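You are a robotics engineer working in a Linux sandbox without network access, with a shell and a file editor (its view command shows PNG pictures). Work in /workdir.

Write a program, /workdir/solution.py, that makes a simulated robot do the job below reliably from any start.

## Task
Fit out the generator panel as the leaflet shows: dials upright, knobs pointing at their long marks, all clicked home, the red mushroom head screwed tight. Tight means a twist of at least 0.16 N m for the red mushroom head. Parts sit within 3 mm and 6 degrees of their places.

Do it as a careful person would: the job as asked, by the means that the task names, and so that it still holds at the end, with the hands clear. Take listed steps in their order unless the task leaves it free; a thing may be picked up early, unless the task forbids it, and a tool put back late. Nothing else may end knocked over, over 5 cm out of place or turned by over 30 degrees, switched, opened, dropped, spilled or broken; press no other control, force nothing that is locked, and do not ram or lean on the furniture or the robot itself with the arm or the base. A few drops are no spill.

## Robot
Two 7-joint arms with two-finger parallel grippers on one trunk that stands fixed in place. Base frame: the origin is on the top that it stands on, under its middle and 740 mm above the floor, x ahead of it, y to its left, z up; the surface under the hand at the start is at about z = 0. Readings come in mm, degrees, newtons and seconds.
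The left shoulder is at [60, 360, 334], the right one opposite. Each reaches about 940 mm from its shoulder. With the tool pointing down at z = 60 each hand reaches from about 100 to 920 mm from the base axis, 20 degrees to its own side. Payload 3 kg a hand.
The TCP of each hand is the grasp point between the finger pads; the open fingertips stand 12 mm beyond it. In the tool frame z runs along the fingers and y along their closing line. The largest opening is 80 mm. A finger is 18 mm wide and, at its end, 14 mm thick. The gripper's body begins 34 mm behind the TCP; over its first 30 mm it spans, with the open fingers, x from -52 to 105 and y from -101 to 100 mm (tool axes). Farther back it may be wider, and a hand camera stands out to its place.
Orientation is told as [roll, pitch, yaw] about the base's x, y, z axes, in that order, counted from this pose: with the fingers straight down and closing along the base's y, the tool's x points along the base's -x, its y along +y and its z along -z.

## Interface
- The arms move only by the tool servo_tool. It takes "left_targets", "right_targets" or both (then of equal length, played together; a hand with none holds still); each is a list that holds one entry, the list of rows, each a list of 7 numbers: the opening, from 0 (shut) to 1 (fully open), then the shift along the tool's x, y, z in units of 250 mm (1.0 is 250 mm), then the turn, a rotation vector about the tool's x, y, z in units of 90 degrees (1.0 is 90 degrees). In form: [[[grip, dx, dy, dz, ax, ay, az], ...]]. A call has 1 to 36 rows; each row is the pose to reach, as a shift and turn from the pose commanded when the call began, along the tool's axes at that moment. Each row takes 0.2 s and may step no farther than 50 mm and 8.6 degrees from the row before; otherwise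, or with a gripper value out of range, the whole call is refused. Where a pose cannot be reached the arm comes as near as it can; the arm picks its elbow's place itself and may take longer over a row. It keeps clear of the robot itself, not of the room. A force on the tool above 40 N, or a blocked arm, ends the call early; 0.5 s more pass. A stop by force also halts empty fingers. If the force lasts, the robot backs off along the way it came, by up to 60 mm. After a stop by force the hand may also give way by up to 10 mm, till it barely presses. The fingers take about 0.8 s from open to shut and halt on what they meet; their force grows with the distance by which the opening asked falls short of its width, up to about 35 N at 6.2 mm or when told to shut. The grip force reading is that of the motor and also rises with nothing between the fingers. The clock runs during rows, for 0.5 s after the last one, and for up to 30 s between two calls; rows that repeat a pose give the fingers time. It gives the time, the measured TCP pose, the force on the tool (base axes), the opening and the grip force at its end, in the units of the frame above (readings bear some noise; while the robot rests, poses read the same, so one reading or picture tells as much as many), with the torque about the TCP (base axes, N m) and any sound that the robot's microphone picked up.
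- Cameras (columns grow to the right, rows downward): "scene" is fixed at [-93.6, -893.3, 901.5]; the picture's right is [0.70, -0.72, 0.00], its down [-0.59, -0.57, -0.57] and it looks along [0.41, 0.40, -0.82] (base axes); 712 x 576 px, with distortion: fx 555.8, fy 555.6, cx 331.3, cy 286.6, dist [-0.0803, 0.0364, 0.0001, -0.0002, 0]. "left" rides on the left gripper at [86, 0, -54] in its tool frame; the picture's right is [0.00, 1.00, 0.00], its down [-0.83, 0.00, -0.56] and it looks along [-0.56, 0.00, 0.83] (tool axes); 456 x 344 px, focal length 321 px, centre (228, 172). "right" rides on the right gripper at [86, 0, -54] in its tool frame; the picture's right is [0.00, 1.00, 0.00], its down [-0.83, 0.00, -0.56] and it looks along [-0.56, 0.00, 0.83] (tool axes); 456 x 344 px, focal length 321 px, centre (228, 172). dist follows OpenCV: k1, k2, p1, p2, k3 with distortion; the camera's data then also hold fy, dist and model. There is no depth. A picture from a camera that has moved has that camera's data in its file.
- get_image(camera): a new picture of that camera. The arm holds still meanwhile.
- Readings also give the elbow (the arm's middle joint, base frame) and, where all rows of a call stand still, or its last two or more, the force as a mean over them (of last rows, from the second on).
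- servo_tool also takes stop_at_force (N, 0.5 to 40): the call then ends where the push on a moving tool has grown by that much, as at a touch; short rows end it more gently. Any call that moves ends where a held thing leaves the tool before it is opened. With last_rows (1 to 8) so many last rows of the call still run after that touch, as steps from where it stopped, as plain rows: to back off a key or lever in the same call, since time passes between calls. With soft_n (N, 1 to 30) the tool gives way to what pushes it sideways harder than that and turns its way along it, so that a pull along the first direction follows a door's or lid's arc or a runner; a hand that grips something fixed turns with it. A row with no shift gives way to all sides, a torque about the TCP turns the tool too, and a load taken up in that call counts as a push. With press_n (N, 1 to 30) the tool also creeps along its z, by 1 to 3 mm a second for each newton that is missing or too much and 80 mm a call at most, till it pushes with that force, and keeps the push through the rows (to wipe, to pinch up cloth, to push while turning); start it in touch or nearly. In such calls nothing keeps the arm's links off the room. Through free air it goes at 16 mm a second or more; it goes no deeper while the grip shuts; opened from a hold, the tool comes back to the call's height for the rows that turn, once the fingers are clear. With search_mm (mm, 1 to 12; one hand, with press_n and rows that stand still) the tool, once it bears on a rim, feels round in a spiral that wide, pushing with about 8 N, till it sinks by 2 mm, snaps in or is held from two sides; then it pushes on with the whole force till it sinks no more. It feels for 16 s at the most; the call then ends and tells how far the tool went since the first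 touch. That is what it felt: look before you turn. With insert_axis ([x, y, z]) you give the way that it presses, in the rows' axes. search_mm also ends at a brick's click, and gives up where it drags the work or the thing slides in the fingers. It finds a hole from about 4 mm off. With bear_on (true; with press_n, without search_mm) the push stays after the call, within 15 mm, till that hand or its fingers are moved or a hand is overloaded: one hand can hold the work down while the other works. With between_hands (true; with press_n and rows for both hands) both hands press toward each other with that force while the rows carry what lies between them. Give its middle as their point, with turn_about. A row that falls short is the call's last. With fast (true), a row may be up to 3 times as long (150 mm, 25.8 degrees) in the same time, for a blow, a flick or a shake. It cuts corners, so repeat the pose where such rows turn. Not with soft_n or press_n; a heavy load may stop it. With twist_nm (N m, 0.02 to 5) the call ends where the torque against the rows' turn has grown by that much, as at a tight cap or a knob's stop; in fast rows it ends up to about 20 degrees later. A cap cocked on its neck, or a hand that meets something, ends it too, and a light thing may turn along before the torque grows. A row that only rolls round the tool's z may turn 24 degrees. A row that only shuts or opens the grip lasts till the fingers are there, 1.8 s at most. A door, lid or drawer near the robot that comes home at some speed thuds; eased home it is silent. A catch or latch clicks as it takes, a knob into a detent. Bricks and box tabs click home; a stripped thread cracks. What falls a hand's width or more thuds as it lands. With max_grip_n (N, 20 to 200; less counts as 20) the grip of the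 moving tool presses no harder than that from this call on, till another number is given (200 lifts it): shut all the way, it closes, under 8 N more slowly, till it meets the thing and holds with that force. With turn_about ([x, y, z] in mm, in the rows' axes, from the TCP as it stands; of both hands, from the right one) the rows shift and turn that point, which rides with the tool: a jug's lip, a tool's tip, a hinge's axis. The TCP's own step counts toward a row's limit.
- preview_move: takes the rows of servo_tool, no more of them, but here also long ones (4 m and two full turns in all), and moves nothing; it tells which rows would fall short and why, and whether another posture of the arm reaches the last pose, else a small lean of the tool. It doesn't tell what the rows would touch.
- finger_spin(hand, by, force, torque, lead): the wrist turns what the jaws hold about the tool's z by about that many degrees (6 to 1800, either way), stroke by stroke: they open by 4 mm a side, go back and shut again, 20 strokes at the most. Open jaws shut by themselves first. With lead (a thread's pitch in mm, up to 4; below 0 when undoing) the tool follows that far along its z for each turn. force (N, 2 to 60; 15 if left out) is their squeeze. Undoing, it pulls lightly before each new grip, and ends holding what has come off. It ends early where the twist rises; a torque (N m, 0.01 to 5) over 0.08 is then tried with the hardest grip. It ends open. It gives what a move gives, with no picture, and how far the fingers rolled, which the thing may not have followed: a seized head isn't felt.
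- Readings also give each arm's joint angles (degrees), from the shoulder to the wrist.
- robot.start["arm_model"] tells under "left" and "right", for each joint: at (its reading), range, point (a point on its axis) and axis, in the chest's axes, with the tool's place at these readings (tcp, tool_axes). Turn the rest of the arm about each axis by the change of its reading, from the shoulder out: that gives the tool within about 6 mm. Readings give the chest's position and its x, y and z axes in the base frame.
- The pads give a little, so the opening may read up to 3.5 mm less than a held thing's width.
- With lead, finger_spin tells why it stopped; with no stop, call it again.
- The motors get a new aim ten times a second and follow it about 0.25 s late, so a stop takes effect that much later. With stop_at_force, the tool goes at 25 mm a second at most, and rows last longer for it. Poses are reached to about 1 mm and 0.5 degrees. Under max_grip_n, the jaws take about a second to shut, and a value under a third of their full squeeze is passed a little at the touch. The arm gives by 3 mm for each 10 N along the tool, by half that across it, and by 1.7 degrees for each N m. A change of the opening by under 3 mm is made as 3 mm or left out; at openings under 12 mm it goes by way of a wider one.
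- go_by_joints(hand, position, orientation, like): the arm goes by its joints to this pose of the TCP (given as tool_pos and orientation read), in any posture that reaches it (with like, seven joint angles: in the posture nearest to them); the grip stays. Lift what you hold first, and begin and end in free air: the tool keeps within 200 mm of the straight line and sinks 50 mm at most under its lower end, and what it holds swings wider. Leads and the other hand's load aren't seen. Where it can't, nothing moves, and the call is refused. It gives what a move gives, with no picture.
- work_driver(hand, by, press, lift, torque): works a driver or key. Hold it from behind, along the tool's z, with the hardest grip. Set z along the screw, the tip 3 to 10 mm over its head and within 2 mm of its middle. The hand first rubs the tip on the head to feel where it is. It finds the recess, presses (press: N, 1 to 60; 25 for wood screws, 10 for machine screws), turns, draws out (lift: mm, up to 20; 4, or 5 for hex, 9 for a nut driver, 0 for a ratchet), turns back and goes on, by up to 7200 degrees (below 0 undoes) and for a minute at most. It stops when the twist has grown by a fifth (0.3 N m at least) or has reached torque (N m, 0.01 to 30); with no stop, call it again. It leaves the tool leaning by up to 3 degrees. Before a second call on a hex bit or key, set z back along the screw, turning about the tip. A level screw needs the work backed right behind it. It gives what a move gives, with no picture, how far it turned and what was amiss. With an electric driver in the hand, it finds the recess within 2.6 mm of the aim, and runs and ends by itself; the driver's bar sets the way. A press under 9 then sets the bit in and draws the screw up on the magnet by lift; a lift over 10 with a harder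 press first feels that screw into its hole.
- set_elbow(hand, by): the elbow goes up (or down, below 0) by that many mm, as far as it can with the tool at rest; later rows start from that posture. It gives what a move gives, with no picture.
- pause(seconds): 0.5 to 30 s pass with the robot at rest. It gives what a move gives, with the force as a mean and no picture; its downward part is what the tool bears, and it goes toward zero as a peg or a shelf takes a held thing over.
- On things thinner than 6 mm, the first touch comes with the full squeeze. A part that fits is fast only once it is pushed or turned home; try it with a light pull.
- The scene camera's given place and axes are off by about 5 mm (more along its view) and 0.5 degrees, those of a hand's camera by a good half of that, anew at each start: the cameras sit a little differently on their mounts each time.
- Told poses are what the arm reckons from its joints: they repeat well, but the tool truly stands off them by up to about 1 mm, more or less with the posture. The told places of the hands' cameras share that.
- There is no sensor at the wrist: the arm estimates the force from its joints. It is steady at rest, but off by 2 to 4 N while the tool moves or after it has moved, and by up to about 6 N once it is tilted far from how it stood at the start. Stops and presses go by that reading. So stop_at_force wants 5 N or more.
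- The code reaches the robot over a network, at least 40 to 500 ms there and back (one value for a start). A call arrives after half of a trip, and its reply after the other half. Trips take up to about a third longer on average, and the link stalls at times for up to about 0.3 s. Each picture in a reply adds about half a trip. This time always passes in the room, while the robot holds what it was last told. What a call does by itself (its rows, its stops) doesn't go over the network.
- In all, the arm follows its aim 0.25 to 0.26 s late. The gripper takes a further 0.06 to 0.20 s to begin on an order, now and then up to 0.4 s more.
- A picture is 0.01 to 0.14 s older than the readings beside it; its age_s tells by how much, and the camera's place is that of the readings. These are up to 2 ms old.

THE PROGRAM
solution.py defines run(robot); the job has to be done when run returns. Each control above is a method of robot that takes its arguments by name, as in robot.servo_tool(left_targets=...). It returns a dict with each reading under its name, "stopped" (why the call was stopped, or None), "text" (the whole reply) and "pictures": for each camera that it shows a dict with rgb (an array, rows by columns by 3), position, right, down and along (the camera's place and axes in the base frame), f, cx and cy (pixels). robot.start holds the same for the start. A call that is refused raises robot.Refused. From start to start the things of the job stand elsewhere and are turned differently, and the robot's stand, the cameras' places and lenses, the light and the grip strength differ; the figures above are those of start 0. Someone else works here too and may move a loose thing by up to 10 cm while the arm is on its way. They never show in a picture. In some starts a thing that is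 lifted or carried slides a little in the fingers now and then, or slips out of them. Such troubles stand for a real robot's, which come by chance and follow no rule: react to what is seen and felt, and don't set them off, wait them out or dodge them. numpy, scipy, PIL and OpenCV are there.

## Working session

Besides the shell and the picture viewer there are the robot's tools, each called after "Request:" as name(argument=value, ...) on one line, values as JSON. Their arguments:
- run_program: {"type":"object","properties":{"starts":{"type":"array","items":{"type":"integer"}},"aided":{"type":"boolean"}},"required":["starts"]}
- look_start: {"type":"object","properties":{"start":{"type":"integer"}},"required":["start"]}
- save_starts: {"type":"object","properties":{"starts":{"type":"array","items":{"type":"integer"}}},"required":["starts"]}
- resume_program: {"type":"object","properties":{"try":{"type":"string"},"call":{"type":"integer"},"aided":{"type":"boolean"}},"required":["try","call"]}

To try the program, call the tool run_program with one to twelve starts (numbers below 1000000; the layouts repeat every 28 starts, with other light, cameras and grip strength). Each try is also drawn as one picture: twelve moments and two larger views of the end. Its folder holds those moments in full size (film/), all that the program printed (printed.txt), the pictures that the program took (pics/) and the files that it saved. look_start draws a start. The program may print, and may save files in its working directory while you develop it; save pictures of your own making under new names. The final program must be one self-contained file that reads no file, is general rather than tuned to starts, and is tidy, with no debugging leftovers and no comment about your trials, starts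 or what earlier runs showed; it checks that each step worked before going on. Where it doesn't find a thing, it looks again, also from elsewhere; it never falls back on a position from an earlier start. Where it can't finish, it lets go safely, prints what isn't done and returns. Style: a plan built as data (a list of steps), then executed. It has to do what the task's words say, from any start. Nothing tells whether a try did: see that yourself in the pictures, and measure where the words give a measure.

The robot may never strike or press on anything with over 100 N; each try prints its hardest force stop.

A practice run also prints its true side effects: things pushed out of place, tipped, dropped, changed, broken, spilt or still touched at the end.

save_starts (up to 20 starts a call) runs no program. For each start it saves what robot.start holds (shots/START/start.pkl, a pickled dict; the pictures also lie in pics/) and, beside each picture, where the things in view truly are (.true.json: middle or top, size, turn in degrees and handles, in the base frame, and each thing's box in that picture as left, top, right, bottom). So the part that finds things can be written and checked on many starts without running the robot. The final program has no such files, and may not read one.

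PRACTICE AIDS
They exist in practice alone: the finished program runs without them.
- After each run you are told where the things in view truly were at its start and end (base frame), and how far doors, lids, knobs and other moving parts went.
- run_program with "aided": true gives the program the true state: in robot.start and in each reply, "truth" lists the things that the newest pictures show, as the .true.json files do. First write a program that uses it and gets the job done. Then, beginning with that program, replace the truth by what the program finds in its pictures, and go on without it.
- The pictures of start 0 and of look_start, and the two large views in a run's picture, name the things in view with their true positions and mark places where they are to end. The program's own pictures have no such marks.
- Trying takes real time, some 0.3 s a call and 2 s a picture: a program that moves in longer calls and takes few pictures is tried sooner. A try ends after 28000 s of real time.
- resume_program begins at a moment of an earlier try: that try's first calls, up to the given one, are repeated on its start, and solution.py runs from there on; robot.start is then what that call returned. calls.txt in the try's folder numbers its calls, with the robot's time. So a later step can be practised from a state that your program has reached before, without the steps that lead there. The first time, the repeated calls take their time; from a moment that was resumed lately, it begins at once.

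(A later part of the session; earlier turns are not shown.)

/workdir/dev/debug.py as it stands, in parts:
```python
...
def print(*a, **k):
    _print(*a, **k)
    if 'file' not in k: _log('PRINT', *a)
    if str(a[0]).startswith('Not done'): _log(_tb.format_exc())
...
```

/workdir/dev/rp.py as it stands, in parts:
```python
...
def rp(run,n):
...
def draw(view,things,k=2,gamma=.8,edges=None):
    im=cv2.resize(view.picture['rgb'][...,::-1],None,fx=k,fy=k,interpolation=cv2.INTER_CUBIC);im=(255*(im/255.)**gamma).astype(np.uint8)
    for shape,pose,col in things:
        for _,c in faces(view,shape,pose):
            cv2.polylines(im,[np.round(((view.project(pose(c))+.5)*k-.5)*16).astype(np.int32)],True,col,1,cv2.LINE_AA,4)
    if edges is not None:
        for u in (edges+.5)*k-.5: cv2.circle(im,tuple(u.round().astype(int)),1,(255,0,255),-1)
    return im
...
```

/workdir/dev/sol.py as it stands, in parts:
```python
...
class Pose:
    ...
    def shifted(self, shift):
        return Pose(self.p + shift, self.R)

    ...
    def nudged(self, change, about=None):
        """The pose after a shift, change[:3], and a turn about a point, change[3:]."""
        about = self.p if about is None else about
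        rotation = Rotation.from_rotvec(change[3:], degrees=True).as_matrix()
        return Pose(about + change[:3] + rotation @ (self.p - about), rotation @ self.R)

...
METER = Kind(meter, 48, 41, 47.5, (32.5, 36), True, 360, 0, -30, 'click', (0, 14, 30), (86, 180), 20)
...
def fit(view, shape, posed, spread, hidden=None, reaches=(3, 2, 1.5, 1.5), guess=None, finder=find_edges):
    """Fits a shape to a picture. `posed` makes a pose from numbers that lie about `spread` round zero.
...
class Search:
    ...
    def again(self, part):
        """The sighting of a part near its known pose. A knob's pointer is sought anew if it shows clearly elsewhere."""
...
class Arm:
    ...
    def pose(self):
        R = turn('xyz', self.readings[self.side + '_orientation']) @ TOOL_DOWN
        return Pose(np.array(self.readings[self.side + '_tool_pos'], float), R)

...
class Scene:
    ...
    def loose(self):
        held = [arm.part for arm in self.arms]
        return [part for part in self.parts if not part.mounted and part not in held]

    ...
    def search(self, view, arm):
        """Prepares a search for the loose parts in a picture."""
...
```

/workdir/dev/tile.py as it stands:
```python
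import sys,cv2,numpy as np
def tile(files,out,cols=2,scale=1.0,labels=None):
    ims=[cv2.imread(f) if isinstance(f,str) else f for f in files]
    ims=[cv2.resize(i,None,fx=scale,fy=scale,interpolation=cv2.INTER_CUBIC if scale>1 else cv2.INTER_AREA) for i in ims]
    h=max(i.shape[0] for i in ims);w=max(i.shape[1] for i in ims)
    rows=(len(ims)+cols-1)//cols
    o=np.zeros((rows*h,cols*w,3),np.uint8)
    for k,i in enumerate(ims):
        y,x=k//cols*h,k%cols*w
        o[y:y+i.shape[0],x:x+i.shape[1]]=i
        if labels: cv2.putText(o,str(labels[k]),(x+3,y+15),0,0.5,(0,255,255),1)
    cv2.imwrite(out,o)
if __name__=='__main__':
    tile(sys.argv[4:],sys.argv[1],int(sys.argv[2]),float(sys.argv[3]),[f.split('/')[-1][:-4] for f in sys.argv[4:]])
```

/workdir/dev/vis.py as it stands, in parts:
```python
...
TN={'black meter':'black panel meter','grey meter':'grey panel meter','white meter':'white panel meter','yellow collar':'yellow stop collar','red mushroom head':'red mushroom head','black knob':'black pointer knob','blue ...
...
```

```bash
cd /workdir; cat src/60_look.py src/80_plan.py dev/debug.py
```

```text
# ---------------------------------------------------------------- getting about and looking round

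PARKING = {'left': (320, 200, 560, 30), 'right': (244, 89, 760, FACING)}            # from each arm's base, and yaw
PANEL_SEARCH = ((330, -350), (330, -200), (330, -500))
CALIBRATION_VIEWS = ((270, 25, 60), (270, 34, 0), (270, 25, -60), (200, 8, 0))      # distance, lean, yaw
SURVEY_ROUNDS = (((-140, 260), (110, 260), (70, 0), (100, -240), (-140, -240)),     # from the panel's middle
                 ((0, -330), (-60, -170), (-60, 190), (0, 400), (150, 170), (-150, 400)))


def camera_on(target, distance, yaw, lean):
    """The tool's pose in which its camera looks at a point."""
    tool = tool_pose((0, 0, 0), yaw, lean)
    return tool.shifted(target - tool(CAMERA([0, 0, distance])))


def way_is_clear(ground, arm, start, end):
    """Whether the arm, its hand and its load keep well off things while the joints turn from one posture to another."""
    postures = np.linspace(start, end, 25)[1:-1]
    positions, R = arm.chain.forward(postures)[:2]
    load = [arm.held(skin(arm.part.shape))] if arm.part else []
    points = np.vstack([HAND_SKIN[::3], skin(fingers(arm.opening))] + load)
    placed = positions[:, None] + points @ R.transpose(0, 2, 1)
    return (ground.gap(placed, 3).min() > 0 and ground.gap(placed[3:-3], 15).min() > 15
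            and ground.arm_clear(arm.chain, postures).all())


def travel(scene, arm, pose):
    """Takes a hand through the air to a pose at or above the travelling height."""
    arm.rise()
    if max(arm.off(pose)) < 2:
        return
    ground, goal = scene.ground(), arm.joints_for(pose)
    highs = [tool_pose(arm.chain.base + turn('z', bearing) @ [380, 0, 340], bearing, 10)
             for bearing in (arm.chain.bearing(arm.pose.p), arm.chain.bearing(pose.p))]
    routes = [[], highs[:1], highs[1:], highs]
    for stops in routes:
        postures = [arm.joints] + [arm.joints_for(stop) for stop in stops] + [goal]
        if stops is highs or all(way_is_clear(ground, arm, *leg) for leg in zip(postures, postures[1:])):
            break
    try:
        for stop in stops + [pose]:
            arm.swing(stop)
    except Refusal:
        for stop in highs[1:] + [pose]:
            arm.swing(stop)


def parking(arm):
    *place, yaw = PARKING[arm.side]
    return tool_pose(arm.chain.base + place, yaw, 0)


def make_way(scene, arm):
    """Parks the other arm."""
    for other in scene.arms:
        if other is not arm:
            travel(scene, other, parking(other))


def look_at(scene, arm, target, distance, lean=34, yaw=None):
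    """A picture of a point, taken as nearly from the wished place as the arm can manage."""
    yaw = arm.chain.bearing(target) if yaw is None else yaw
    changes = np.array([(nearer, turned, tipped) for nearer in (0, 50) for turned in range(-90, 91, 15)
                        for tipped in range(-40, 21, 10)])
    poses = [camera_on(target, distance - nearer, yaw + turned, lean + tipped) for nearer, turned, tipped in changes]
    extra = np.where([pose.p[2] < HOVER - 5 for pose in poses], np.inf, ((changes / [25, 20, 8]) ** 2).sum(1))
    for _ in range(5):
        cost = arm.costs(scene.ground(), poses, FULL_OPENING) + extra
        if np.isinf(cost.min()):
            break
        try:
            travel(scene, arm, poses[cost.argmin()])
            return arm.look()
        except Trouble:
            arm.failures.append(poses[cost.argmin()])
    raise Trouble(f'the {arm.side} camera cannot get a view of {target.round()}')


def clear_the_view(scene):
    """Lifts the left hand off the work and parks it."""
    left = scene.arms[1]
    left.move(left.pose.at_height(parking(left).p[2]))
    left.move(parking(left), step=40)
    travel(scene, left, parking(left))


def calibrate_camera(scene, arm, doubt):
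    """Learns from the panel's print how a hand's camera sits on its mount; gives the panel's pose."""
    views, hidden = [], []
    target = scene.panel([0, 120 if arm.side == 'left' else 0, 0])
    for distance, lean, yaw in CALIBRATION_VIEWS:
        with suppress(Trouble):
            views.append(look_at(scene, arm, target, distance, lean, arm.chain.bearing(target) + yaw))
            hidden.append(scene.in_the_way(views[-1], arm))
    if len(views) < 2:
        raise Trouble(f'the {arm.side} camera gets too few views of the panel')
    panel, mount, error = calibrate(views, hidden, scene.panel, doubt)
    if error > 0.5:
        raise Trouble(f'the pictures of the panel disagree by {error:.1f} pixels')
    arm.mount, arm.calibrated = mount, True
    arm.white = arm.white * light_on_panel(views, panel)
    return panel


def locate_panel(scene):
    right = scene.arms[0]
    for spot in PANEL_SEARCH:
        scene.panel = find_panel(look_at(scene, right, np.array([*spot, PANEL_HEIGHT]), 420))
        if scene.panel is not None:
            scene.panel = calibrate_camera(scene, right, doubt=20)
            scene.table = [arm.chain.base for arm in scene.arms] + list(scene.panel(PANEL_BOX[0][1]))
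            return
    raise Trouble('the panel is not in sight')


def locate_leaflet(scene):
    """The leaflet stands behind the panel, where the hands have to keep off it."""
    for aside in (0, 90, -90):
        view = look_at(scene, scene.arms[0], scene.panel([260, aside, 80]), 430, lean=-8, yaw=scene.panel.yaw)
        scene.leaflet = find_leaflet(view, scene.panel)
        if scene.leaflet is not None:
            return
    raise Trouble('the leaflet is not in sight')


def search_from_above(scene, target, distance):
    right = scene.arms[0]
    make_way(scene, right)
    right.set_opening(FULL_OPENING)
    search = scene.search(look_at(scene, right, target * [1, 1, 0], distance), right)
    scene.chart(search)
    return search


def survey(scene):
    """Finds the loose parts on the table."""
    searches, sightings = [], []
    between = (scene.panel.p + scene.arms[0].chain.base) / 2
    for spots in SURVEY_ROUNDS:
        for target in [between] + [scene.panel([*spot, 0]) for spot in spots]:
            with suppress(Trouble):
                searches.append(search_from_above(scene, target, 400))
                sightings += [sighting for part in scene.loose() for sighting in searches[-1].standing(part)]
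        found = [sighting for sighting in share_out([weighed(sighting, searches) for sighting in sightings])
                 if sighting.convinces(0.8)]
        for sighting in found:
            sighting.part.pose = sighting.pose
            scene.table.append(sighting.pose.p)
        if len(found) == len(scene.loose()):
            break


def locate(scene, part):
    """Looks for a part that is not where it was: round that place first, then all over the table."""
    part.lost, believed = True, part.pose
    near = [] if part.pose is None else [(part.spot + [x, y, 0], 330) for x, y in
                                         ((0, 0), (0, 110), (0, -110), (-110, 0), (90, 0))]
    for target, distance in near + [(scene.panel([*spot, 0]), 400) for spot in sum(SURVEY_ROUNDS, ())]:
        with suppress(Trouble):
            if part in scene.review(search_from_above(scene, target, distance)):
                part.stayed = believed is not None and np.linalg.norm(part.pose.p - believed.p) < 3
                return
    part.pose, part.lost = None, False
    raise GiveUp(f'the {part.name} is not in sight')


# ---------------------------------------------------------------- the plan

def withdraw(scene):
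    """Sets down whatever the hands still hold, and parks them."""
    for _ in range(3):
        with suppress(Trouble):
            empty_hands(scene)
    for arm in scene.arms:
        make_way(scene, arm)


@dataclass
class Step:
    name: str
    action: callable
    vital: bool = False      # nothing can go on without it


def make_plan(scene):
    fittings = [Step(f'fit the {part.name}', partial(fit_part, part=part)) for part in scene.parts]
    last_meter = max(k for k, part in enumerate(scene.parts) if part.kind is METER)
    return [Step('park the left arm', clear_the_view),
            Step('find the panel', locate_panel, vital=True),
            Step('find the leaflet', locate_leaflet, vital=True),
            Step('find the parts', survey),
            *fittings[:last_meter],
            Step('free the parts that are hemmed in', free_hemmed_in),
            *fittings[last_meter:],
            Step('take the hands away', withdraw)]


def run(robot):
    readings = dict(robot.start)
    scene = Scene(leaflet_steps(), [Arm(robot, side, readings) for side in ('right', 'left')])
    plan = make_plan(scene)
    for number, step in enumerate(plan):
        try:
            step.action(scene)
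        except Exception as trouble:
            print(f'Not done: {step.name}: {trouble}')
            if step.vital:
                print('Not begun:', ', '.join(later.name for later in plan[number + 1:]))
                return


# ================= DEBUG (dev only)
import time as _time, pickle as _pickle, traceback as _tb
np.set_printoptions(precision=1, suppress=True, linewidth=200)
_D = dict(n=0, truth={}, t0=_time.time(), log=None, scene=None, pic=0)
_TN={'black meter':'black panel meter','grey meter':'grey panel meter','white meter':'white panel meter','yellow collar':'yellow stop collar','red mushroom head':'red mushroom head','black knob':'black pointer knob','blue knob':'blue pointer knob'}
for _c in('white','yellow','green','blue','red'): _TN[_c+' lamp']=_c+' pilot lamp'
for _c in('green','red','black'): _TN[_c+' button']='square '+_c+' pushbutton'
def _log(*a):
    if _D['log'] is None: _D['log'] = open('log.txt', 'w')
    print('[%3d %4.0fs]' % (_D['n'], _time.time() - _D['t0']), *a, file=_D['log'], flush=True)
_print = print
def print(*a, **k):
    _print(*a, **k)
    if 'file' not in k: _log('PRINT', *a)
    if str(a[0]).startswith('Not done'): _log(_tb.format_exc())
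def _desc(pose):
    y, r, l = Rotation.from_matrix(pose.R @ TOOL_DOWN).as_euler('ZXY', degrees=True)
    return '%s y%.1f l%.1f r%.1f' % (pose.p, y, l, r)
_call = Arm.call
def _call2(self, control, **a):
    _D['n'] += 1
    try: r = _call(self, control, **a)
    except Trouble as e:
        _log('  ', self.side[0], control, 'REFUSED', e); raise
    opts = {k: (np.round(v, 1) if k != 'hand' else '') for k, v in a.items() if 'targets' not in k and k not in ('camera', 'hand', 'position', 'orientation', 'like')}
    extra = [l for l in r["text"].split("\n") if "joints allow" not in l and not l.startswith(('left_', 'right_', 'chest', 't:', 'truth', 'stopped')) and l.strip()]
    for x in r.get('truth') or []:
        old = _D.setdefault('at', {}).get(x['name']); c = np.array(x['centre']); held = [a.part.name for a in _D['scene'].arms if a.part]
        if old is not None and np.linalg.norm(c - old) > 2.5 and x['name'] not in [_TN[h] for h in held] and old[2] < 25 and c[2] < 25: _log('MOVED', x['name'], old, c, x['tilt'])
        _D['at'][x['name']] = c if x['name'] not in [_TN[h] for h in held] else None
    for h in [a.part.name for a in _D['scene'].arms if a.part]: _D.setdefault('at', {})[_TN[h]] = None
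    if control == 'get_image':
        _D['pic'] += 1
        _D['truth'] = {x['name']: x for x in r.get('truth') or []}
        sc = _D['scene']
        _pickle.dump(dict(pic=r['pictures'][self.side], truth=_D['truth'], side=self.side, pose=(self.pose.p, self.pose.R), opening=self.opening,
                          mount=self.mount, white=self.white, part=self.part and self.part.name, held=self.held and (self.held.p, self.held.R),
                          panel=sc.panel and (sc.panel.p, sc.panel.R), leaflet=sc.leaflet and (sc.leaflet.p, sc.leaflet.R),
                          parts={p.name: (p.pose and (p.pose.p, p.pose.R), p.mounted, p.lost) for p in sc.parts}, tilts={p.name: p.tilt for p in sc.parts}), open('p%03d.pkl' % _D['pic'], 'wb'))
        _log('  ', self.side[0], 'PIC p%03d' % _D['pic'])
    elif control == 'preview_move':
        if 'every row is in reach' not in r['text']: _log('  ', self.side[0], 'preview', r['text'][:400].replace('\n', '|'))
    else:
        _log('  ', self.side[0], control[:5], _desc(self.pose), 'w%.1f' % self.opening, 'F', np.array(r[self.side + '_contact_force']), opts or '',
             'STOP ' + str(r['stopped'])[:70] if r['stopped'] else '', ' | '.join(extra)[:200])
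    return r
Arm.call = _call2
def _err(part, pose):
    t = _D['truth'].get(_TN[part.name])
    if not t: return 'no truth'
    mid = pose([0, 0, part.kind.height / 2])
    return 'err %s yaw %.1f tilt %.1f/%s foot %.1f/%s' % (mid - t['centre'], wrapped(pose.yaw - t['yaw'] - 90, part.kind.symmetry or 1e-9), pose.tilt, t['tilt'], pose.p[2], t['foot_top_z'][0])
def _wrap(name, after=None, before=None, owner=None):
    f = getattr(owner, name) if owner else globals()[name]
    def g(*a, **k):
        t = _time.time()
        if before: before(*a, **k)
        r = f(*a, **k)
        if after: _log(name, after(r, *a, **k), '(%.1fs)' % (_time.time() - t))
        return r
    setattr(owner, name, g) if owner else globals().__setitem__(name, g)
_wrap('find_panel', lambda r, *a: r and (r.p, r.yaw))
_wrap('find_leaflet', lambda r, *a: r and (r.p, r.yaw, _D['truth'].get('leaflet', {}).get('centre'), _D['truth'].get('leaflet', {}).get('yaw')))
_wrap('calibrate', lambda r, *a: '%s yaw %.2f mount %s err %.2f' % (r[0].p, r[0].yaw, [round(float(x), 2) for x in r[1]], r[2]))
_wrap('survey', lambda r, sc: '\n' + '\n'.join('     %s %s' % (p.name, p.pose and (p.pose.p, round(p.pose.yaw))) for p in sc.parts))
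_wrap('review', lambda r, sc, se: '; '.join(p.name + (' ' + _err(p, p.pose) if p is _D.get('target') else '') for p in r), owner=Scene)
def _pk(sc, part, g):
    _D['target'] = part
    _log('plan_grasp', '%s cost %.1f %s %s %s tilt %s' % (part.name, g.cost, g.arm.side, _desc(part.pose * g.tool), 'direct' if g.direct else 'RELAY', part.tilt))
_wrap('pick', before=_pk)
_wrap('locate', before=lambda sc, part: (_D.__setitem__('target', part), _log('LOCATE', part.name)))
_wrap('sweep', before=lambda sc, arm, part, way: _log('SWEEP', part.name, _desc(way[2]), _desc(way[-1])))
_wrap('free_hemmed_in', lambda r, sc: '')
_wrap('panel_seen', lambda r, sc, arm, v: 'HELD %s %s; panel shift %s' % (arm.part.name, _err(arm.part, arm.pose * arm.held), r([*arm.part.place, 0]) - sc.panel([*arm.part.place, 0])))
_wrap('load_seen', lambda r, arm, v: _err(arm.part, arm.pose * r))
_wrap('fit_part', before=lambda sc, part: _log('=====', part.name))
_wrap('feel_in', before=lambda *a: _log('FEEL_IN'))
_wrap('make_plan', before=lambda sc: _D.__setitem__('scene', sc))
_run = run
def run(robot):
    _D['t0'] = _time.time()
    try: _run(robot)
    except Exception:
        _log(_tb.format_exc()); raise
    finally: _log('END')
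```

```bash
cd /workdir; cat src/70_handle.py
```

```text
# ---------------------------------------------------------------- picking up and setting down

def go_above(scene, arm, tool):
    try:
        travel(scene, arm, Pose(arm.chain.above(tool.p), tool.R))
    except Trouble:
        arm.failures.append(tool)
        raise


def come_down(arm, tool, height):
    """From the travelling height to so far over a pose, once it is sure that the arm gets all the way there."""
    arm.arrive(tool.shifted(UP * min(max(height, APPROACH), HOVER - tool.p[2])))
    if not arm.can_reach(tool):
        arm.failures.append(tool)
        raise Trouble(f'the {arm.side} arm would fall short')
    if height < APPROACH:
        arm.arrive(tool.shifted(UP * height), step=5, rest=1, stop_at_force=10)


def pick(scene, part, grasp):
    arm = grasp.arm
    make_way(scene, arm)
    if not arm.calibrated:
        calibrate_camera(scene, arm, doubt=0.7)
    planned = part.pose * grasp.tool
    go_above(scene, arm, planned)
    arm.asked = grasp.opening
    come_down(arm, planned, APPROACH)
    if part not in scene.review(scene.search(arm.look(), arm)) and not part.stayed:
        part.lost = True
        raise Trouble(f'the {part.name} does not show in its place')
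    tool = part.pose * grasp.tool
    clear = scene.ground(part).hand_clear(tool.p[None], tool.R[None], grasp.opening, margin=0)
    if np.linalg.norm(tool.p - planned.p) > 6 or not len(clear):
        raise Trouble(f'things have shifted round the {part.name}')
    part.lost, part.stayed, arm.span = True, False, grasp.span
    arm.arrive(tool, step=5, rest=1, stop_at_force=8)
    arm.set_opening(0)
    if not arm.holds():
        arm.set_opening(grasp.opening)
        raise Trouble(f'the fingers missed the {part.name}')
    miss = (tool.p - arm.pose.p) @ tool.R
    arm.part, arm.held, part.lost = part, grasp.held.shifted(miss * [1, 0, 1]), False
    arm.rise()
    check_hold(arm)


def check_hold(arm):
    """Notes where the load is, so that the search for it begins there if it has slipped out."""
    part = arm.part
    if not arm.holds():
        part.lost, arm.part = True, None
        raise Trouble(f'the {part.name} slipped out of the fingers')
    part.pose = arm.pose * arm.held


def cheapest_pose(scene, arm, poses, extra=0.0):
    """Of these poses for the load, the one that the arm brings it to most easily; None if there is none."""
    tools = [pose * arm.held.inverse() for pose in poses]
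    cost = arm.costs(scene.ground(arm.part), tools, arm.span + PLAY) + extra if poses else [np.inf]
    return poses[np.argmin(cost)] if np.isfinite(np.min(cost)) else None


def let_go(arm, pose):
    """Opens the fingers and leaves the load in this pose."""
    arm.part.pose, arm.part.lost = pose, bool(arm.part.tilt)
    arm.set_opening(max(arm.asked, arm.span + PLAY))
    arm.part = None
    arm.rise()


def set_down(scene, arm):
    """Stands the load on a free spot of the table, turned as suits its next grasp."""
    part = arm.part
    pose = cheapest_pose(scene, arm, *landings(scene, part, 5, YAWS))
    if pose is None:
        raise Trouble(f'there is no place to set the {part.name} down')
    tool = pose * arm.held.inverse()
    go_above(scene, arm, tool)
    check_hold(arm)
    come_down(arm, tool, 12)
    check_hold(arm)
    arm.move(tool.shifted(-3 * UP), step=1.5, stop_at_force=6)
    let_go(arm, pose)


# ---------------------------------------------------------------- mounting

STANDOFF = 12.0
FIRST_TURN = 120.0       # by which a thread is started before the fingers first let go


def panel_seen(scene, arm, view):
    """The panel as this picture has it, which takes out the arm's own small errors."""
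    def posed(numbers):
        return scene.panel.nudged(np.r_[numbers[:3], 0, 0, numbers[3]], about=arm.pose.p)

    numbers, share = fit(view, PANEL_PRINT, posed, (0.3, 0.3, 0.2, 0.04), scene.in_the_way(view, arm), (6, 3, 2),
                         finder=panel_edges)
    return posed(numbers) if share > 0.3 else scene.panel


def load_seen(arm, view):
    """How the load sits in the fingers: it may have slid down, or turned as they shut."""
    believed = arm.pose * arm.held

    def posed(numbers):
        return believed.nudged(np.r_[numbers[:3], 0, 0, numbers[3]])

    hidden = cover(view, [(fingers(arm.opening), arm.pose)], 3)
    numbers, share = fit(view, arm.part.shape, posed, (0.5, 0.5, 1, 5), hidden, (5, 3, 2, 1.5))
    return arm.held * Pose.upright(0, 0, 0, numbers[3] / 2 if share > 0.35 else 0)


def line_up(scene, arm, spin):
    """Brings the load over its place, by sight; gives the tool's pose with the load home."""
    check_hold(arm)
    view = arm.look()
    panel = panel_seen(scene, arm, view)
    if arm.part.kind is KNOB:
        arm.held = load_seen(arm, view)
    tool = scene.home(arm.part, panel) * spin * arm.held.inverse()
    for _ in range(2):
        arm.move(tool.at_height(arm.pose.p[2] - 2), step=3, rest=1)
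        if np.linalg.norm((arm.pose.p - tool.p)[:2]) < 0.7:
            break
    return tool


def short_of(arm, tool):
    return arm.pose.p[2] - tool.p[2]


def press(arm, tool, height, step, force):
    """Moves straight down to so far over a pose, or until the push has grown by `force`."""
    return arm.move(tool.shifted(UP * height), step=step, stop_at_force=force)


def feel_in(arm, tool, force):
    """Feels round for the opening from the rim that the load has caught on."""
    return arm.move(arm.pose, rest=3, press_n=force, search_mm=2.5, insert_axis=(-UP @ tool.R).tolist())


def clicked(replies):
    sounds = re.findall(r'snap|pop', ' '.join(reply['text'] for reply in replies))
    return sounds[-1:] == ['snap']


def click_home(arm, tool):
    caught = (arm.part.kind.entry - arm.part.kind.home) * 0.65
    replies = [press(arm, tool, 3, 1.5, 12)]
    if short_of(arm, tool) > caught and not clicked(replies):
        replies.append(feel_in(arm, tool, 12))
        tool = arm.pose.at_height(tool.p[2])
        if short_of(arm, tool) > caught and not clicked(replies):
            return False
    for force in (22, 30):
        if not clicked(replies):
            replies.append(press(arm, tool, -10, 0.7, force))
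        if not clicked(replies):
            arm.move(arm.pose.shifted(3 * UP))
    return clicked(replies)


def lay_on(arm, tool):
    press(arm, tool, -2, 1.5, 8)
    return short_of(arm, tool) < 10


def start_thread(arm, tool):
    """Turns the load on to the stud's thread, and tries with a light pull that it has taken."""
    for by_feel in (False, True):
        press(arm, tool, 0, 1.0, 7)
        if by_feel:
            feel_in(arm, tool, 7)
        arm.roll(FIRST_TURN, press_n=6)
        arm.move(arm.pose.shifted(arm.force * [0.15, 0.15, 0]))
        if arm.move(arm.pose.shifted(5 * UP), step=0.7, stop_at_force=7)['stopped']:
            return True
    return False


def screw_on(arm, tool):
    if not start_thread(arm, tool):
        return False
    for _ in range(6):
        reply = arm.call('finger_spin', hand=arm.side, by=1500, lead=1.25, force=20, torque=0.4)
        if 'torque' in (reply['stopped'] or '') and abs(reply['fingers rolled']) <= 3:
            arm.asked = arm.opening
            return True
    return False


FASTENINGS = {'click': click_home, 'loose': lay_on, 'thread': screw_on}


def mount(scene, arm):
    """Fits the load to the panel; gives False if it cannot get there in this grasp."""
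    part = arm.part
    kind, home = part.kind, scene.home(part)
    poses = [home * Pose.upright(0, 0, 0, yaw) for yaw in alike(kind)]
    if kind.fastening == 'thread':
        poses = [pose for pose in poses if arm.room_to_roll(pose * arm.held.inverse()) > FIRST_TURN + 20]
    pose = cheapest_pose(scene, arm, poses)
    if pose is None:
        return False
    spin, tool = home.inverse() * pose, pose * arm.held.inverse()
    go_above(scene, arm, tool)
    check_hold(arm)
    come_down(arm, tool, kind.entry - kind.home + STANDOFF)
    for _ in range(3):
        tool = line_up(scene, arm, spin)
        if FASTENINGS[kind.fastening](arm, tool):
            part.mounted = True
            let_go(arm, pose)
            return True
        over = tool.shifted(UP * (kind.entry - kind.home + STANDOFF))
        arm.move(arm.pose.at_height(over.p[2]), over, step=4)
    return False


# ---------------------------------------------------------------- making room

SWEEP = 100.0


def broom_ways(ground, part, broom):
    """The rows of poses through which a meter, held just off the table, can push a part along with its flat side."""
    back = part.kind.size * 0.7 + broom.kind.size / 2 + 4
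    footprint, load = part.pose(corners_of(part.shape)) * [1, 1, 0], skin(broom.shape)
    for yaw, aside in product(range(0, 360, 10), range(-14, 15, 7)):
        frame = Pose.upright(*part.spot[:2], 7, yaw)
        track = np.vstack([footprint + frame.R[:, 1] * along for along in np.linspace(10, SWEEP, 10)])
        poses = [frame * Pose.upright(aside, along - back) for along in np.linspace(0, SWEEP, 4)]
        if ground.gap(track, 1).min() == 0 and min(ground.gap(pose(load), 1).min() for pose in poses) > 2:
            yield [pose.shifted(UP * part.kind.height) for pose in poses[::-3]] + poses, abs(aside) / 5


def plan_sweep(scene, part, broom):
    """How the left hand takes a meter, and the tool's way by which it then pushes a part out of a narrow place.

    The hand comes in over the place where it will end and passes back over the part.
    """
    left, kind, opening = scene.arms[1], broom.kind, PLAIN.opening(broom.kind)
    ground, round_broom = scene.ground(part, ignoring=[broom]), scene.ground(broom)
    ways = list(broom_ways(ground, part, broom))
    best, best_way = Grasp(np.inf), None
    for side, lean, shift in product((0, 180) if ways else (), range(-25, 26, 5), (0, 12, -12)):
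        grip = tool_on(kind, side, lean).shifted([shift, 0, 0])
        grips = [Pose.upright(0, 0, 0, yaw) * grip for yaw in range(0, 360, 90)]
        taking = left.costs(round_broom, [broom.pose * each for each in grips], opening)
        tools = [[pose * grip for pose in poses] for poses, _ in ways]
        ends = [way[-1] for way in tools]
        cost = left.costs(ground, sum(tools, []), kind.width, from_above=False).reshape(len(ways), -1).max(1)
        cost += left.costs(ground, ends, kind.width) + [extra for _, extra in ways] + taking.min() + abs(shift) / 12
        cost -= np.linalg.norm([end.p - scene.arms[0].chain.base for end in ends], axis=1) / 10
        if cost.min() < best.cost:
            grip = grips[taking.argmin()]
            best, best_way = Grasp(cost.min(), left, grip, grip.inverse(), kind.width, opening), tools[cost.argmin()]
    return best, best_way


def sweep(scene, arm, part, way):
    go_above(scene, arm, way[-1])
    check_hold(arm)
    part.lost = True
    try:
        arm.arrive(way[0])
        arm.arrive(way[1], step=8, stop_at_force=10)
        arm.arrive(way[2], step=4, stop_at_force=8)
        arm.arrive(way[-1], step=4, stop_at_force=10)
    except Trouble:
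        arm.failures.append(way[2])
        arm.move(arm.pose.at_height(way[0].p[2]), way[0], step=10)
        raise
    part.pose = part.pose.shifted(0.9 * (way[-1].p - way[2].p))


def make_room(scene, part):
    """For a part that no hand gets at: takes up a neighbour that is in the way, or else pushes the part out."""
    others = [other for other in scene.loose() if other is not part and other.pose is not None]
    for other in others:
        if np.linalg.norm(other.spot - part.spot) < 130 and choose_grasp(scene, part, ignoring=[other]).arm:
            grasp = choose_grasp(scene, other, direct=False)
            if grasp.arm:
                return pick(scene, other, grasp)
    for broom in others:
        if broom.kind is METER and not broom.tilt:
            grasp, way = plan_sweep(scene, part, broom)
            if grasp.arm:
                pick(scene, broom, grasp)
                return sweep(scene, grasp.arm, part, way)
    raise GiveUp(f'no hand can get at the {part.name}')


# ---------------------------------------------------------------- the steps

def persist(scene, part, attempt):
    """Makes attempts at a part, each from whatever state the last one has left, till one says that it is done."""
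    for _ in range(14):
        try:
            empty_hands(scene)
            for other in scene.loose():
                if other.lost and other is not part:
                    with suppress(GiveUp):
                        locate(scene, other)
            if part.lost or part.pose is None:
                locate(scene, part)
            if attempt(scene, part):
                return
        except Trouble as trouble:
            print(f'{part.name}: {trouble}')
    raise GiveUp('too many attempts have failed')


def empty_hands(scene):
    for arm in scene.arms:
        if arm.part:
            set_down(scene, arm)


def try_to_fit(scene, part):
    grasp = choose_grasp(scene, part)
    if not grasp.arm:
        return make_room(scene, part)
    pick(scene, part, grasp)
    return grasp.direct and mount(scene, grasp.arm)


def try_to_free(scene, part):
    if choose_grasp(scene.ahead(part), part, ignoring=scene.loose()).arm:
        return True
    grasp = choose_grasp(scene, part, direct=False)
    return pick(scene, part, grasp) if grasp.arm else make_room(scene, part)


def fit_part(scene, part):
    for under in scene.parts[:scene.parts.index(part)]:
        if under.place == part.place and not under.mounted:
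            raise GiveUp(f'the {under.name} has to go on first')
    persist(scene, part, try_to_fit)


def free_hemmed_in(scene):
    """Moves the parts that no hand would get at in their turn, while there is room and a meter to push them with."""
    for part in scene.loose():
        if part.pose is not None and part.kind is not METER:
            with suppress(GiveUp):
                persist(scene, part, try_to_free)
```

```bash
cd /workdir; cat dev/rp.py dev/ed.py dev/top.py dev/sum.sh dev/lg.sh; ls runs | tail -15; ls dev | tr '\n' ' '
```

```text
"""replay helper: rebuild scene/arm/view from a debug pkl"""
from vis import *
import glob
ST=pickle.load(open('/workdir/shots/0/start.pkl','rb'))
class Rob:
    start=ST
def P_(x): return None if x is None else Pose(*x)
def rp(run,n):
    d=pickle.load(open(glob.glob(f'/workdir/runs/{run}*/p{n:03d}.pkl')[0],'rb')) if not isinstance(n,str) else pickle.load(open(n,'rb'))
    rd=dict(ST);arms=[Arm(Rob,k,rd) for k in('right','left')];sc=Scene(leaflet_steps(),arms)
    a=arms[d['side']=='left'];T=P_(d['pose'])
    rd[a.side+'_tool_pos']=T.p;rd[a.side+'_orientation']=Rotation.from_matrix(T.R@TOOL_DOWN).as_euler('xyz',degrees=True);rd[a.side+'_gripper_width']=d['opening']
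    a.mount,a.white=d['mount'],d['white'];sc.panel=P_(d['panel']);sc.leaflet=P_(d['leaflet'])
    for p in sc.parts:
        p.pose,p.mounted,p.lost=P_(d['parts'][p.name][0]),*d['parts'][p.name][1:]
        if p.name==d['part']: a.part=p;a.held=P_(d['held'])
    return sc,a,View(d['pic'],a.mount,a.white),d['truth']
def draw(view,things,k=2,gamma=.8,edges=None):
    im=cv2.resize(view.picture['rgb'][...,::-1],None,fx=k,fy=k,interpolation=cv2.INTER_CUBIC);im=(255*(im/255.)**gamma).astype(np.uint8)
    for shape,pose,col in things:
        for _,c in faces(view,shape,pose):
            cv2.polylines(im,[np.round(((view.project(pose(c))+.5)*k-.5)*16).astype(np.int32)],True,col,1,cv2.LINE_AA,4)
    if edges is not None:
        for u in (edges+.5)*k-.5: cv2.circle(im,tuple(u.round().astype(int)),1,(255,0,255),-1)
    return im
def full(run,n,last=12):
    """scene at picture n with the chart from the survey"""
    sc,a,v,T=rp(run,n)
    for k in range(7,last+1):
        s2,a2,v2,_=rp(run,k);sc.chart(s2.search(v2,a2))
    s0=rp(run,last+1)[0]
    sc.table=[p.pose.p for p in s0.parts if p.pose is not None]+[x.chain.base for x in sc.arms]+list(sc.panel(PANEL_BOX[0][1]))
    return sc,a,v,T
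def desc(pose):
    y,r,l=Rotation.from_matrix(pose.R@TOOL_DOWN).as_euler('ZXY',degrees=True);return 'y%.0f l%.0f r%.0f z%.0f'%(y,l,r,pose.p[2])
def sub(f,a,b):
    f='/workdir/src/'+f if not f.startswith('/') else f
    s=open(f).read();assert s.count(a)==1,(f,a,s.count(a));open(f,'w').write(s.replace(a,b))
def between(f,a,b,new):
    f='/workdir/src/'+f if not f.startswith('/') else f
    s=open(f).read();assert s.count(a)==1,(f,a,s.count(a));i=s.index(a);j=s.index(b,i+1) if b else len(s);open(f,'w').write(s[:i]+new+s[j:])

def topple(scene, part, tilt, drop):
    arm=scene.arms[0]; ground=scene.ground(part); kind=part.kind
    cost=grasp_costs(arm,ground,kind,part.pose)+((LEANS-35)/5)**2
    k,j=np.unravel_index(cost.argmin(),cost.shape)
    if not np.isfinite(cost.min()) or LEANS[j]<25: return False
    tool=tool_on(kind,YAWS[k],LEANS[j])
    pick(scene,part,Grasp(0,arm,tool,tool.inverse(),kind.width,PLAIN.opening(kind)))
    spin=Pose.upright(0,0,0,-YAWS[k])
    poses=[Pose.upright(*spot[:2],drop,yaw)*part.lying(s*tilt)*spin for spot in scene.free_spots(part,4) for yaw in YAWS for s in(1,-1)]
    pose=cheapest_pose(scene,arm,poses)
    if pose is None:
        set_down(scene,arm); return False
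    tool=pose*arm.held.inverse()
    go_above(scene,arm,tool); come_down(arm,tool,0); arm.set_opening(60)
    part.pose,part.lost,arm.part=pose,True,None; arm.rise()
    _log('TOPPLED',part.name)
    return True
_mp=make_plan
def make_plan(scene):
    plan=_mp(scene)[:4]
    def go(scene):
        P={p.name:p for p in scene.parts}
        if np.linalg.norm(P['blue knob'].pose.p-[177,-341,0])<5:
            free_hemmed_in(scene); fit_part(scene,P['blue knob']); return
        key=int(abs(robot_key(scene)))%3
        groups=[[(LAMP,55,8),(MUSHROOM,55,8)],[(BUTTON,55,8),(KNOB,65,15)],[(METER,55,8),(LAMP,60,25)]][key]
        for kind,tilt,drop in groups:
            for part in sorted([p for p in scene.loose() if p.kind is kind],key=lambda p:abs(np.linalg.norm(p.pose.p-scene.arms[0].chain.base)-350))[:3]:
                try:
                    if topple(scene,part,tilt,drop):
                        if kind is MUSHROOM: fit_part(scene,P['yellow collar'])
                        fit_part(scene,part); break
                except (Trouble,GiveUp) as e: print('X',part.name,e); break
    return plan+[Step('go',go)]
def robot_key(scene): return scene.arms[0].robot.start['left_tool_pos'][0]*10
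#!/bin/bash
for r in /workdir/runs/$1*; do b=$(basename $r); echo "## $b $(tail -1 $r/log.txt)"; /workdir/dev/lg.sh $b | python3 -c "
import sys,re
for l in sys.stdin:
    l=re.sub(r'\s+',' ',l.strip());n=re.match(r'\[ ?(\d+)',l);n=n and n.group(1)
    if 'plan_grasp' in l and ('RELAY' in l or float(re.search(r'cost (\S+)',l).group(1))>8): print('  ',n,l.split('plan_grasp')[1][:100])
    if 'HELD' in l:
        m=re.search(r'HELD (.*) err \[(.*?)\] yaw (\S+) tilt (\S+)/(\S+) ',l)
        if m and (max(abs(float(x)) for x in m.group(2).split())>1.5 or abs(float(m.group(3)))>2.5 or float(m.group(5))>1.5): print('  ',n,'SLIDE',m.group(0)[5:])
    if 'FEEL_IN' in l: print('  ',n,'feel')
    if 'PRINT' in l or 'MOVED' in l or 'SWEEP' in l or 'Error' in l or 'passed its limit' in l: print('  ',n,l[11:170])
" | uniq -f1 | head -${2:-14}; done
#!/bin/bash
# lg.sh run from to
sed -E "s/ +(right|left) joints allow a turn about the tool's z of: \[[^]]*\]//; s/np\.(int|float)64//g; s/STOP stopped in row/STOP row/; s/\(right hand\): the force on the tool changed by as mu//; s/'stop_at_force': /sf/" $(ls -d /workdir/runs/$1 /workdir/runs/$1_* 2>/dev/null | head -1)/log.txt | awk -v a=${2:-0} -v b=${3:-99999} '{ if (match($0,/^\[ *[0-9]+/)) n=substr($0,2,RLENGTH-1)+0; if (n>=a && n<=b) print }' | cut -c1-${4:-230}
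025_start3
025_start5
025_start8
026_start28
026_start29
026_start32
026_start40
026_start44
026_start45
026_start46
026_start47
026_start48
026_start49
026_start50
026_start51
a.py base.py cal0.pkl cal0.py cal1.pkl cam.py col.py data.py debug.py dims.py e1.py e2.py ed.py exp.py h1.py kin.py kinc.py layouts.pkl lg.sh near.py p1.py p2.py p3.py plot.py rp.py sol.py src_023 src_026 stats.py sum.sh t1.py t10.py t2.py t3.py t4.py t5.py t6.py t7.py t8.py t9.py tile.py top.py vis.py w1.py w10.py w11.py w12.py w13.py w14.py w15.py w2.py w3.py w4.py w5.py w6.py w7.py w8.py w9.py wire.py 
```

```bash
cd /workdir/dev; cat vis.py; cat > x1.py <<'E'
from rp import *
import sys
rows=[]
rng=np.random.default_rng(0)
for r in sorted(glob.glob('/workdir/runs/026*')):
    for f in sorted(glob.glob(r+'/p*.pkl'))[12:]:
        sc,a,v,T=rp(None,f)
        if a.part or a.pose.p[2]>125 or sc.leaflet is None: continue
        L=[p for p in sc.loose() if p.pose is not None]
        part=min(L,key=lambda p:np.linalg.norm((p.pose.p-a.pose.p)[:2]))
        if part.pose.tilt>1: continue
        se=sc.search(v,a)
        def share(pose):
            def posed(n): return pose.nudged(np.r_[n[:2],0,0,0,n[2]])
            return fit(v,part.shape,posed,(3,3,8 if part.kind.symmetry else .01),se.hidden,reaches=(4,2,1.5))[1]
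        s=se.again(part)
        neg=[]
        if part.kind is METER or rng.random()<.2:
          for k in range(3):
            an=rng.random()*6.28;d=rng.uniform(12,70)
            neg.append(share(part.pose.shifted([d*np.cos(an),d*np.sin(an),0])))
        rows.append((r[-2:],f[-7:-4],part.name,s.seen,s.evidence/(0.06*max(s.seen,.01)*part.kind.size**2),share(part.pose),share(s.pose),max(neg or [0])))
import pickle;pickle.dump(rows,open('x1.pkl','wb'))
for k in ('meter','lamp','button','knob','collar','head'):
    R=[x for x in rows if k in x[2]];A=np.array([x[3:] for x in R])
    print(k,len(R),'seen',np.percentile(A[:,0],[0,5,50]).round(2),'ev',np.percentile(A[:,1],[0,5,20,50]).round(2),'share',np.percentile(A[:,2],[0,5,20,50]).round(2),'neg',np.percentile(A[:,4],[90,100]).round(2))
for x in rows:
    if x[4]<.8 or x[3]<.8: print(x[:3],np.round(x[3:],2))
E
time python x1.py
```

```text
import pickle,numpy as np,cv2
import sol
from sol import *
from tile import tile
np.set_printoptions(precision=2,suppress=True,linewidth=160)
CAL=pickle.load(open('/workdir/dev/cal0.pkl','rb'))
def shape_of(name,d=None):
    c=[w for w in name.split() if w in COLOURS and w!='panel' and w!='pointer'][0]
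    f={'meter':meter,'lamp':lamp,'pushbutton':button,'knob':knob,'collar':collar,'head':mushroom}[name.split()[-1]]
    if f is knob and c=='blue': c='navy'
    return f(c) if d is None else f(c,d)
def tpose(x): return Pose.upright(x['centre'][0],x['centre'][1],x['foot_top_z'][0],x['yaw']+90)
def overlay(view,shape,pose,half=None,k=4,hidden=None,gamma=.7):
    px=view.project(pose(np.vstack([np.vstack(s[1:]) for s in shape])));mid=(px.max(0)+px.min(0))/2
    half=half or int((px.max(0)-px.min(0)).max()/2+10);k=k if k>0 else -k/(2*half)
    M=np.array([[k,0,-(mid[0]-half)*k],[0,k,-(mid[1]-half)*k]],float)
    im=cv2.warpAffine(view.picture['rgb'][...,::-1],M,(int(2*half*k),)*2,flags=cv2.INTER_CUBIC)
    im=(255*(im/255.)**gamma).astype(np.uint8)
    e=find_edges(view,shape,pose,1.5,hidden)
    for u in view.project(pose(e[0]))*k+M[:,2]: cv2.circle(im,tuple(u.round().astype(int)),1,(255,0,255),-1)
    return im
def loadpk(run,n):
    x=pickle.load(open(f'/workdir/runs/{run}/{n}.pkl','rb'));return x[0],{t['name']:t for t in x[1]},x[2:]
TN={'black meter':'black panel meter','grey meter':'grey panel meter','white meter':'white panel meter','yellow collar':'yellow stop collar','red mushroom head':'red mushroom head','black knob':'black pointer knob','blue knob':'blue pointer knob'}
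for c in('white','yellow','green','blue','red'): TN[c+' lamp']=c+' pilot lamp'
for c in('green','red','black'): TN[c+' button']='square '+c+' pushbutton'
def fmask(v):
    m=np.zeros((344,456),bool);m[250:,:110]=1;m[250:,346:]=1;return m
meter 52 seen [0.72 0.99 1.  ] ev [-0.67 -0.22  1.56  2.74] share [0.19 0.67 0.76 0.86] neg [0.3  0.37]
lamp 63 seen [0.89 1.   1.  ] ev [1.93 2.04 2.25 2.5 ] share [0.6  0.66 0.72 0.78] neg [0.04 0.25]
button 38 seen [1. 1. 1.] ev [1.98 2.04 2.26 2.65] share [0.57 0.6  0.63 0.66] neg [0.03 0.16]
knob 36 seen [0.68 1.   1.  ] ev [1.8  2.08 2.72 3.  ] share [0.29 0.51 0.85 0.95] neg [0.   0.24]
collar 12 seen [1. 1. 1.] ev [1.6  1.65 1.71 1.86] share [0.76 0.76 0.78 0.85] neg [0. 0.]
head 13 seen [1. 1. 1.] ev [0.   1.41 2.43 2.71] share [0.   0.5  0.86 0.9 ] neg [0. 0.]
('28', '015', 'grey meter') [ 1.   -0.16  0.8   0.8   0.09]
('28', '017', 'grey meter') [ 1.   -0.67  0.81  0.81  0.26]
('28', '019', 'white meter') [ 1.   -0.08  0.67  1.    0.3 ]
('28', '021', 'white meter') [ 1.   -0.3   1.    1.    0.07]
('32', '041', 'black knob') [0.68 2.53 0.92 0.92 0.  ]
('40', '024', 'white meter') [1.   0.28 0.19 0.49 0.15]
('45', '013', 'black meter') [0.72 2.24 0.88 0.88 0.13]
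('48', '021', 'red mushroom head') [ 1. -0.  0.  0.  0.]
('51', '022', 'white meter') [1.   0.2  0.98 0.98 0.06]
('51', '024', 'white meter') [ 1.   -0.46  0.98  0.98  0.12]
real	0m36.789s
user	0m36.687s
sys	0m0.319s
```

```bash
cd /workdir/dev; cat > x2.py <<'E'
from rp import *
ims=[]
for run,n,name in (('026_start40',24,'white meter'),('026_start48',21,'red mushroom head')):
    sc,a,v,T=rp(run,n);part=[p for p in sc.parts if p.name==name][0]
    s=sc.search(v,a).again(part)
    print(part.pose.p,part.pose.yaw,s.pose.p,s.pose.yaw,T.get(TN[name],{}).get('centre'),T.get(TN[name],{}).get('yaw'))
    ims.append(draw(v,[(part.shape,part.pose,(0,0,255)),(part.shape,s.pose,(0,255,0))],k=1.5))
cv2.imwrite('/workdir/view/a.png',np.hstack(ims))
E
python x2.py; ./lg.sh 026_start40 | grep -n -A12 "p023" | cut -c1-200 | head -30
```

```text
[138. -18.   0.] -67.5 [145.99 -19.79   0.  ] -67.48946241844395 [148.0, -24.0, 21.0] -160.0
[ 378.   -130.04    0.  ] -5.208236144671894e-06 [ 378.27 -135.02    0.  ] -5.208236144671894e-06 [437.0, -157.0, 13.0] -98.0
136:[109  385s]    r PIC p023
137-[109  386s] review black knob; blue knob err [ 0.8 -0.7 -0.5] yaw 0.6 tilt 0.0/0 foot 0.0/0.0 (0.8s)
138-[109  391s] free_hemmed_in  (155.9s)
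139-[109  391s] ===== white meter
140-[109  391s] plan_grasp white meter cost 2.2 right [138.  -18.   44.5] y-157.5 l0.0 r0.0 direct tilt 0
141-[110  397s]    r go_by [138.3 -17.8 160.1] y-157.4 l0.1 r0.3 w80.0 F [ 2.1 -2.  -0.2]   
142-[111  399s]    r servo [137.5 -18.   98.9] y-157.4 l-0.3 r-0.1 w56.0 F [-0.5 -1.6  2.6]   
143-[113  400s]    r PIC p024
144-[113  401s] review white meter err [-0.2  1.  -0.5] yaw 0.1 tilt 0.0/0 foot 0.0/0.0 (0.9s)
145-[113  401s] PRINT white meter: things have shifted round the white meter
146-[113  401s] plan_grasp white meter cost 2.2 right [147.8 -23.   44.5] y-159.9 l0.0 r0.0 direct tilt 0
147-[114  403s]    r servo [137.7 -18.6 160.2] y-157.4 l-0.1 r-0.2 w56.0 F [ 0.9 -0.7 -0.2]   
148-[115  404s]    r go_by [148.1 -22.8 160.4] y-159.7 l-0.1 r-0.2 w56.0 F [-0.1  0.3 -1.1]   
```

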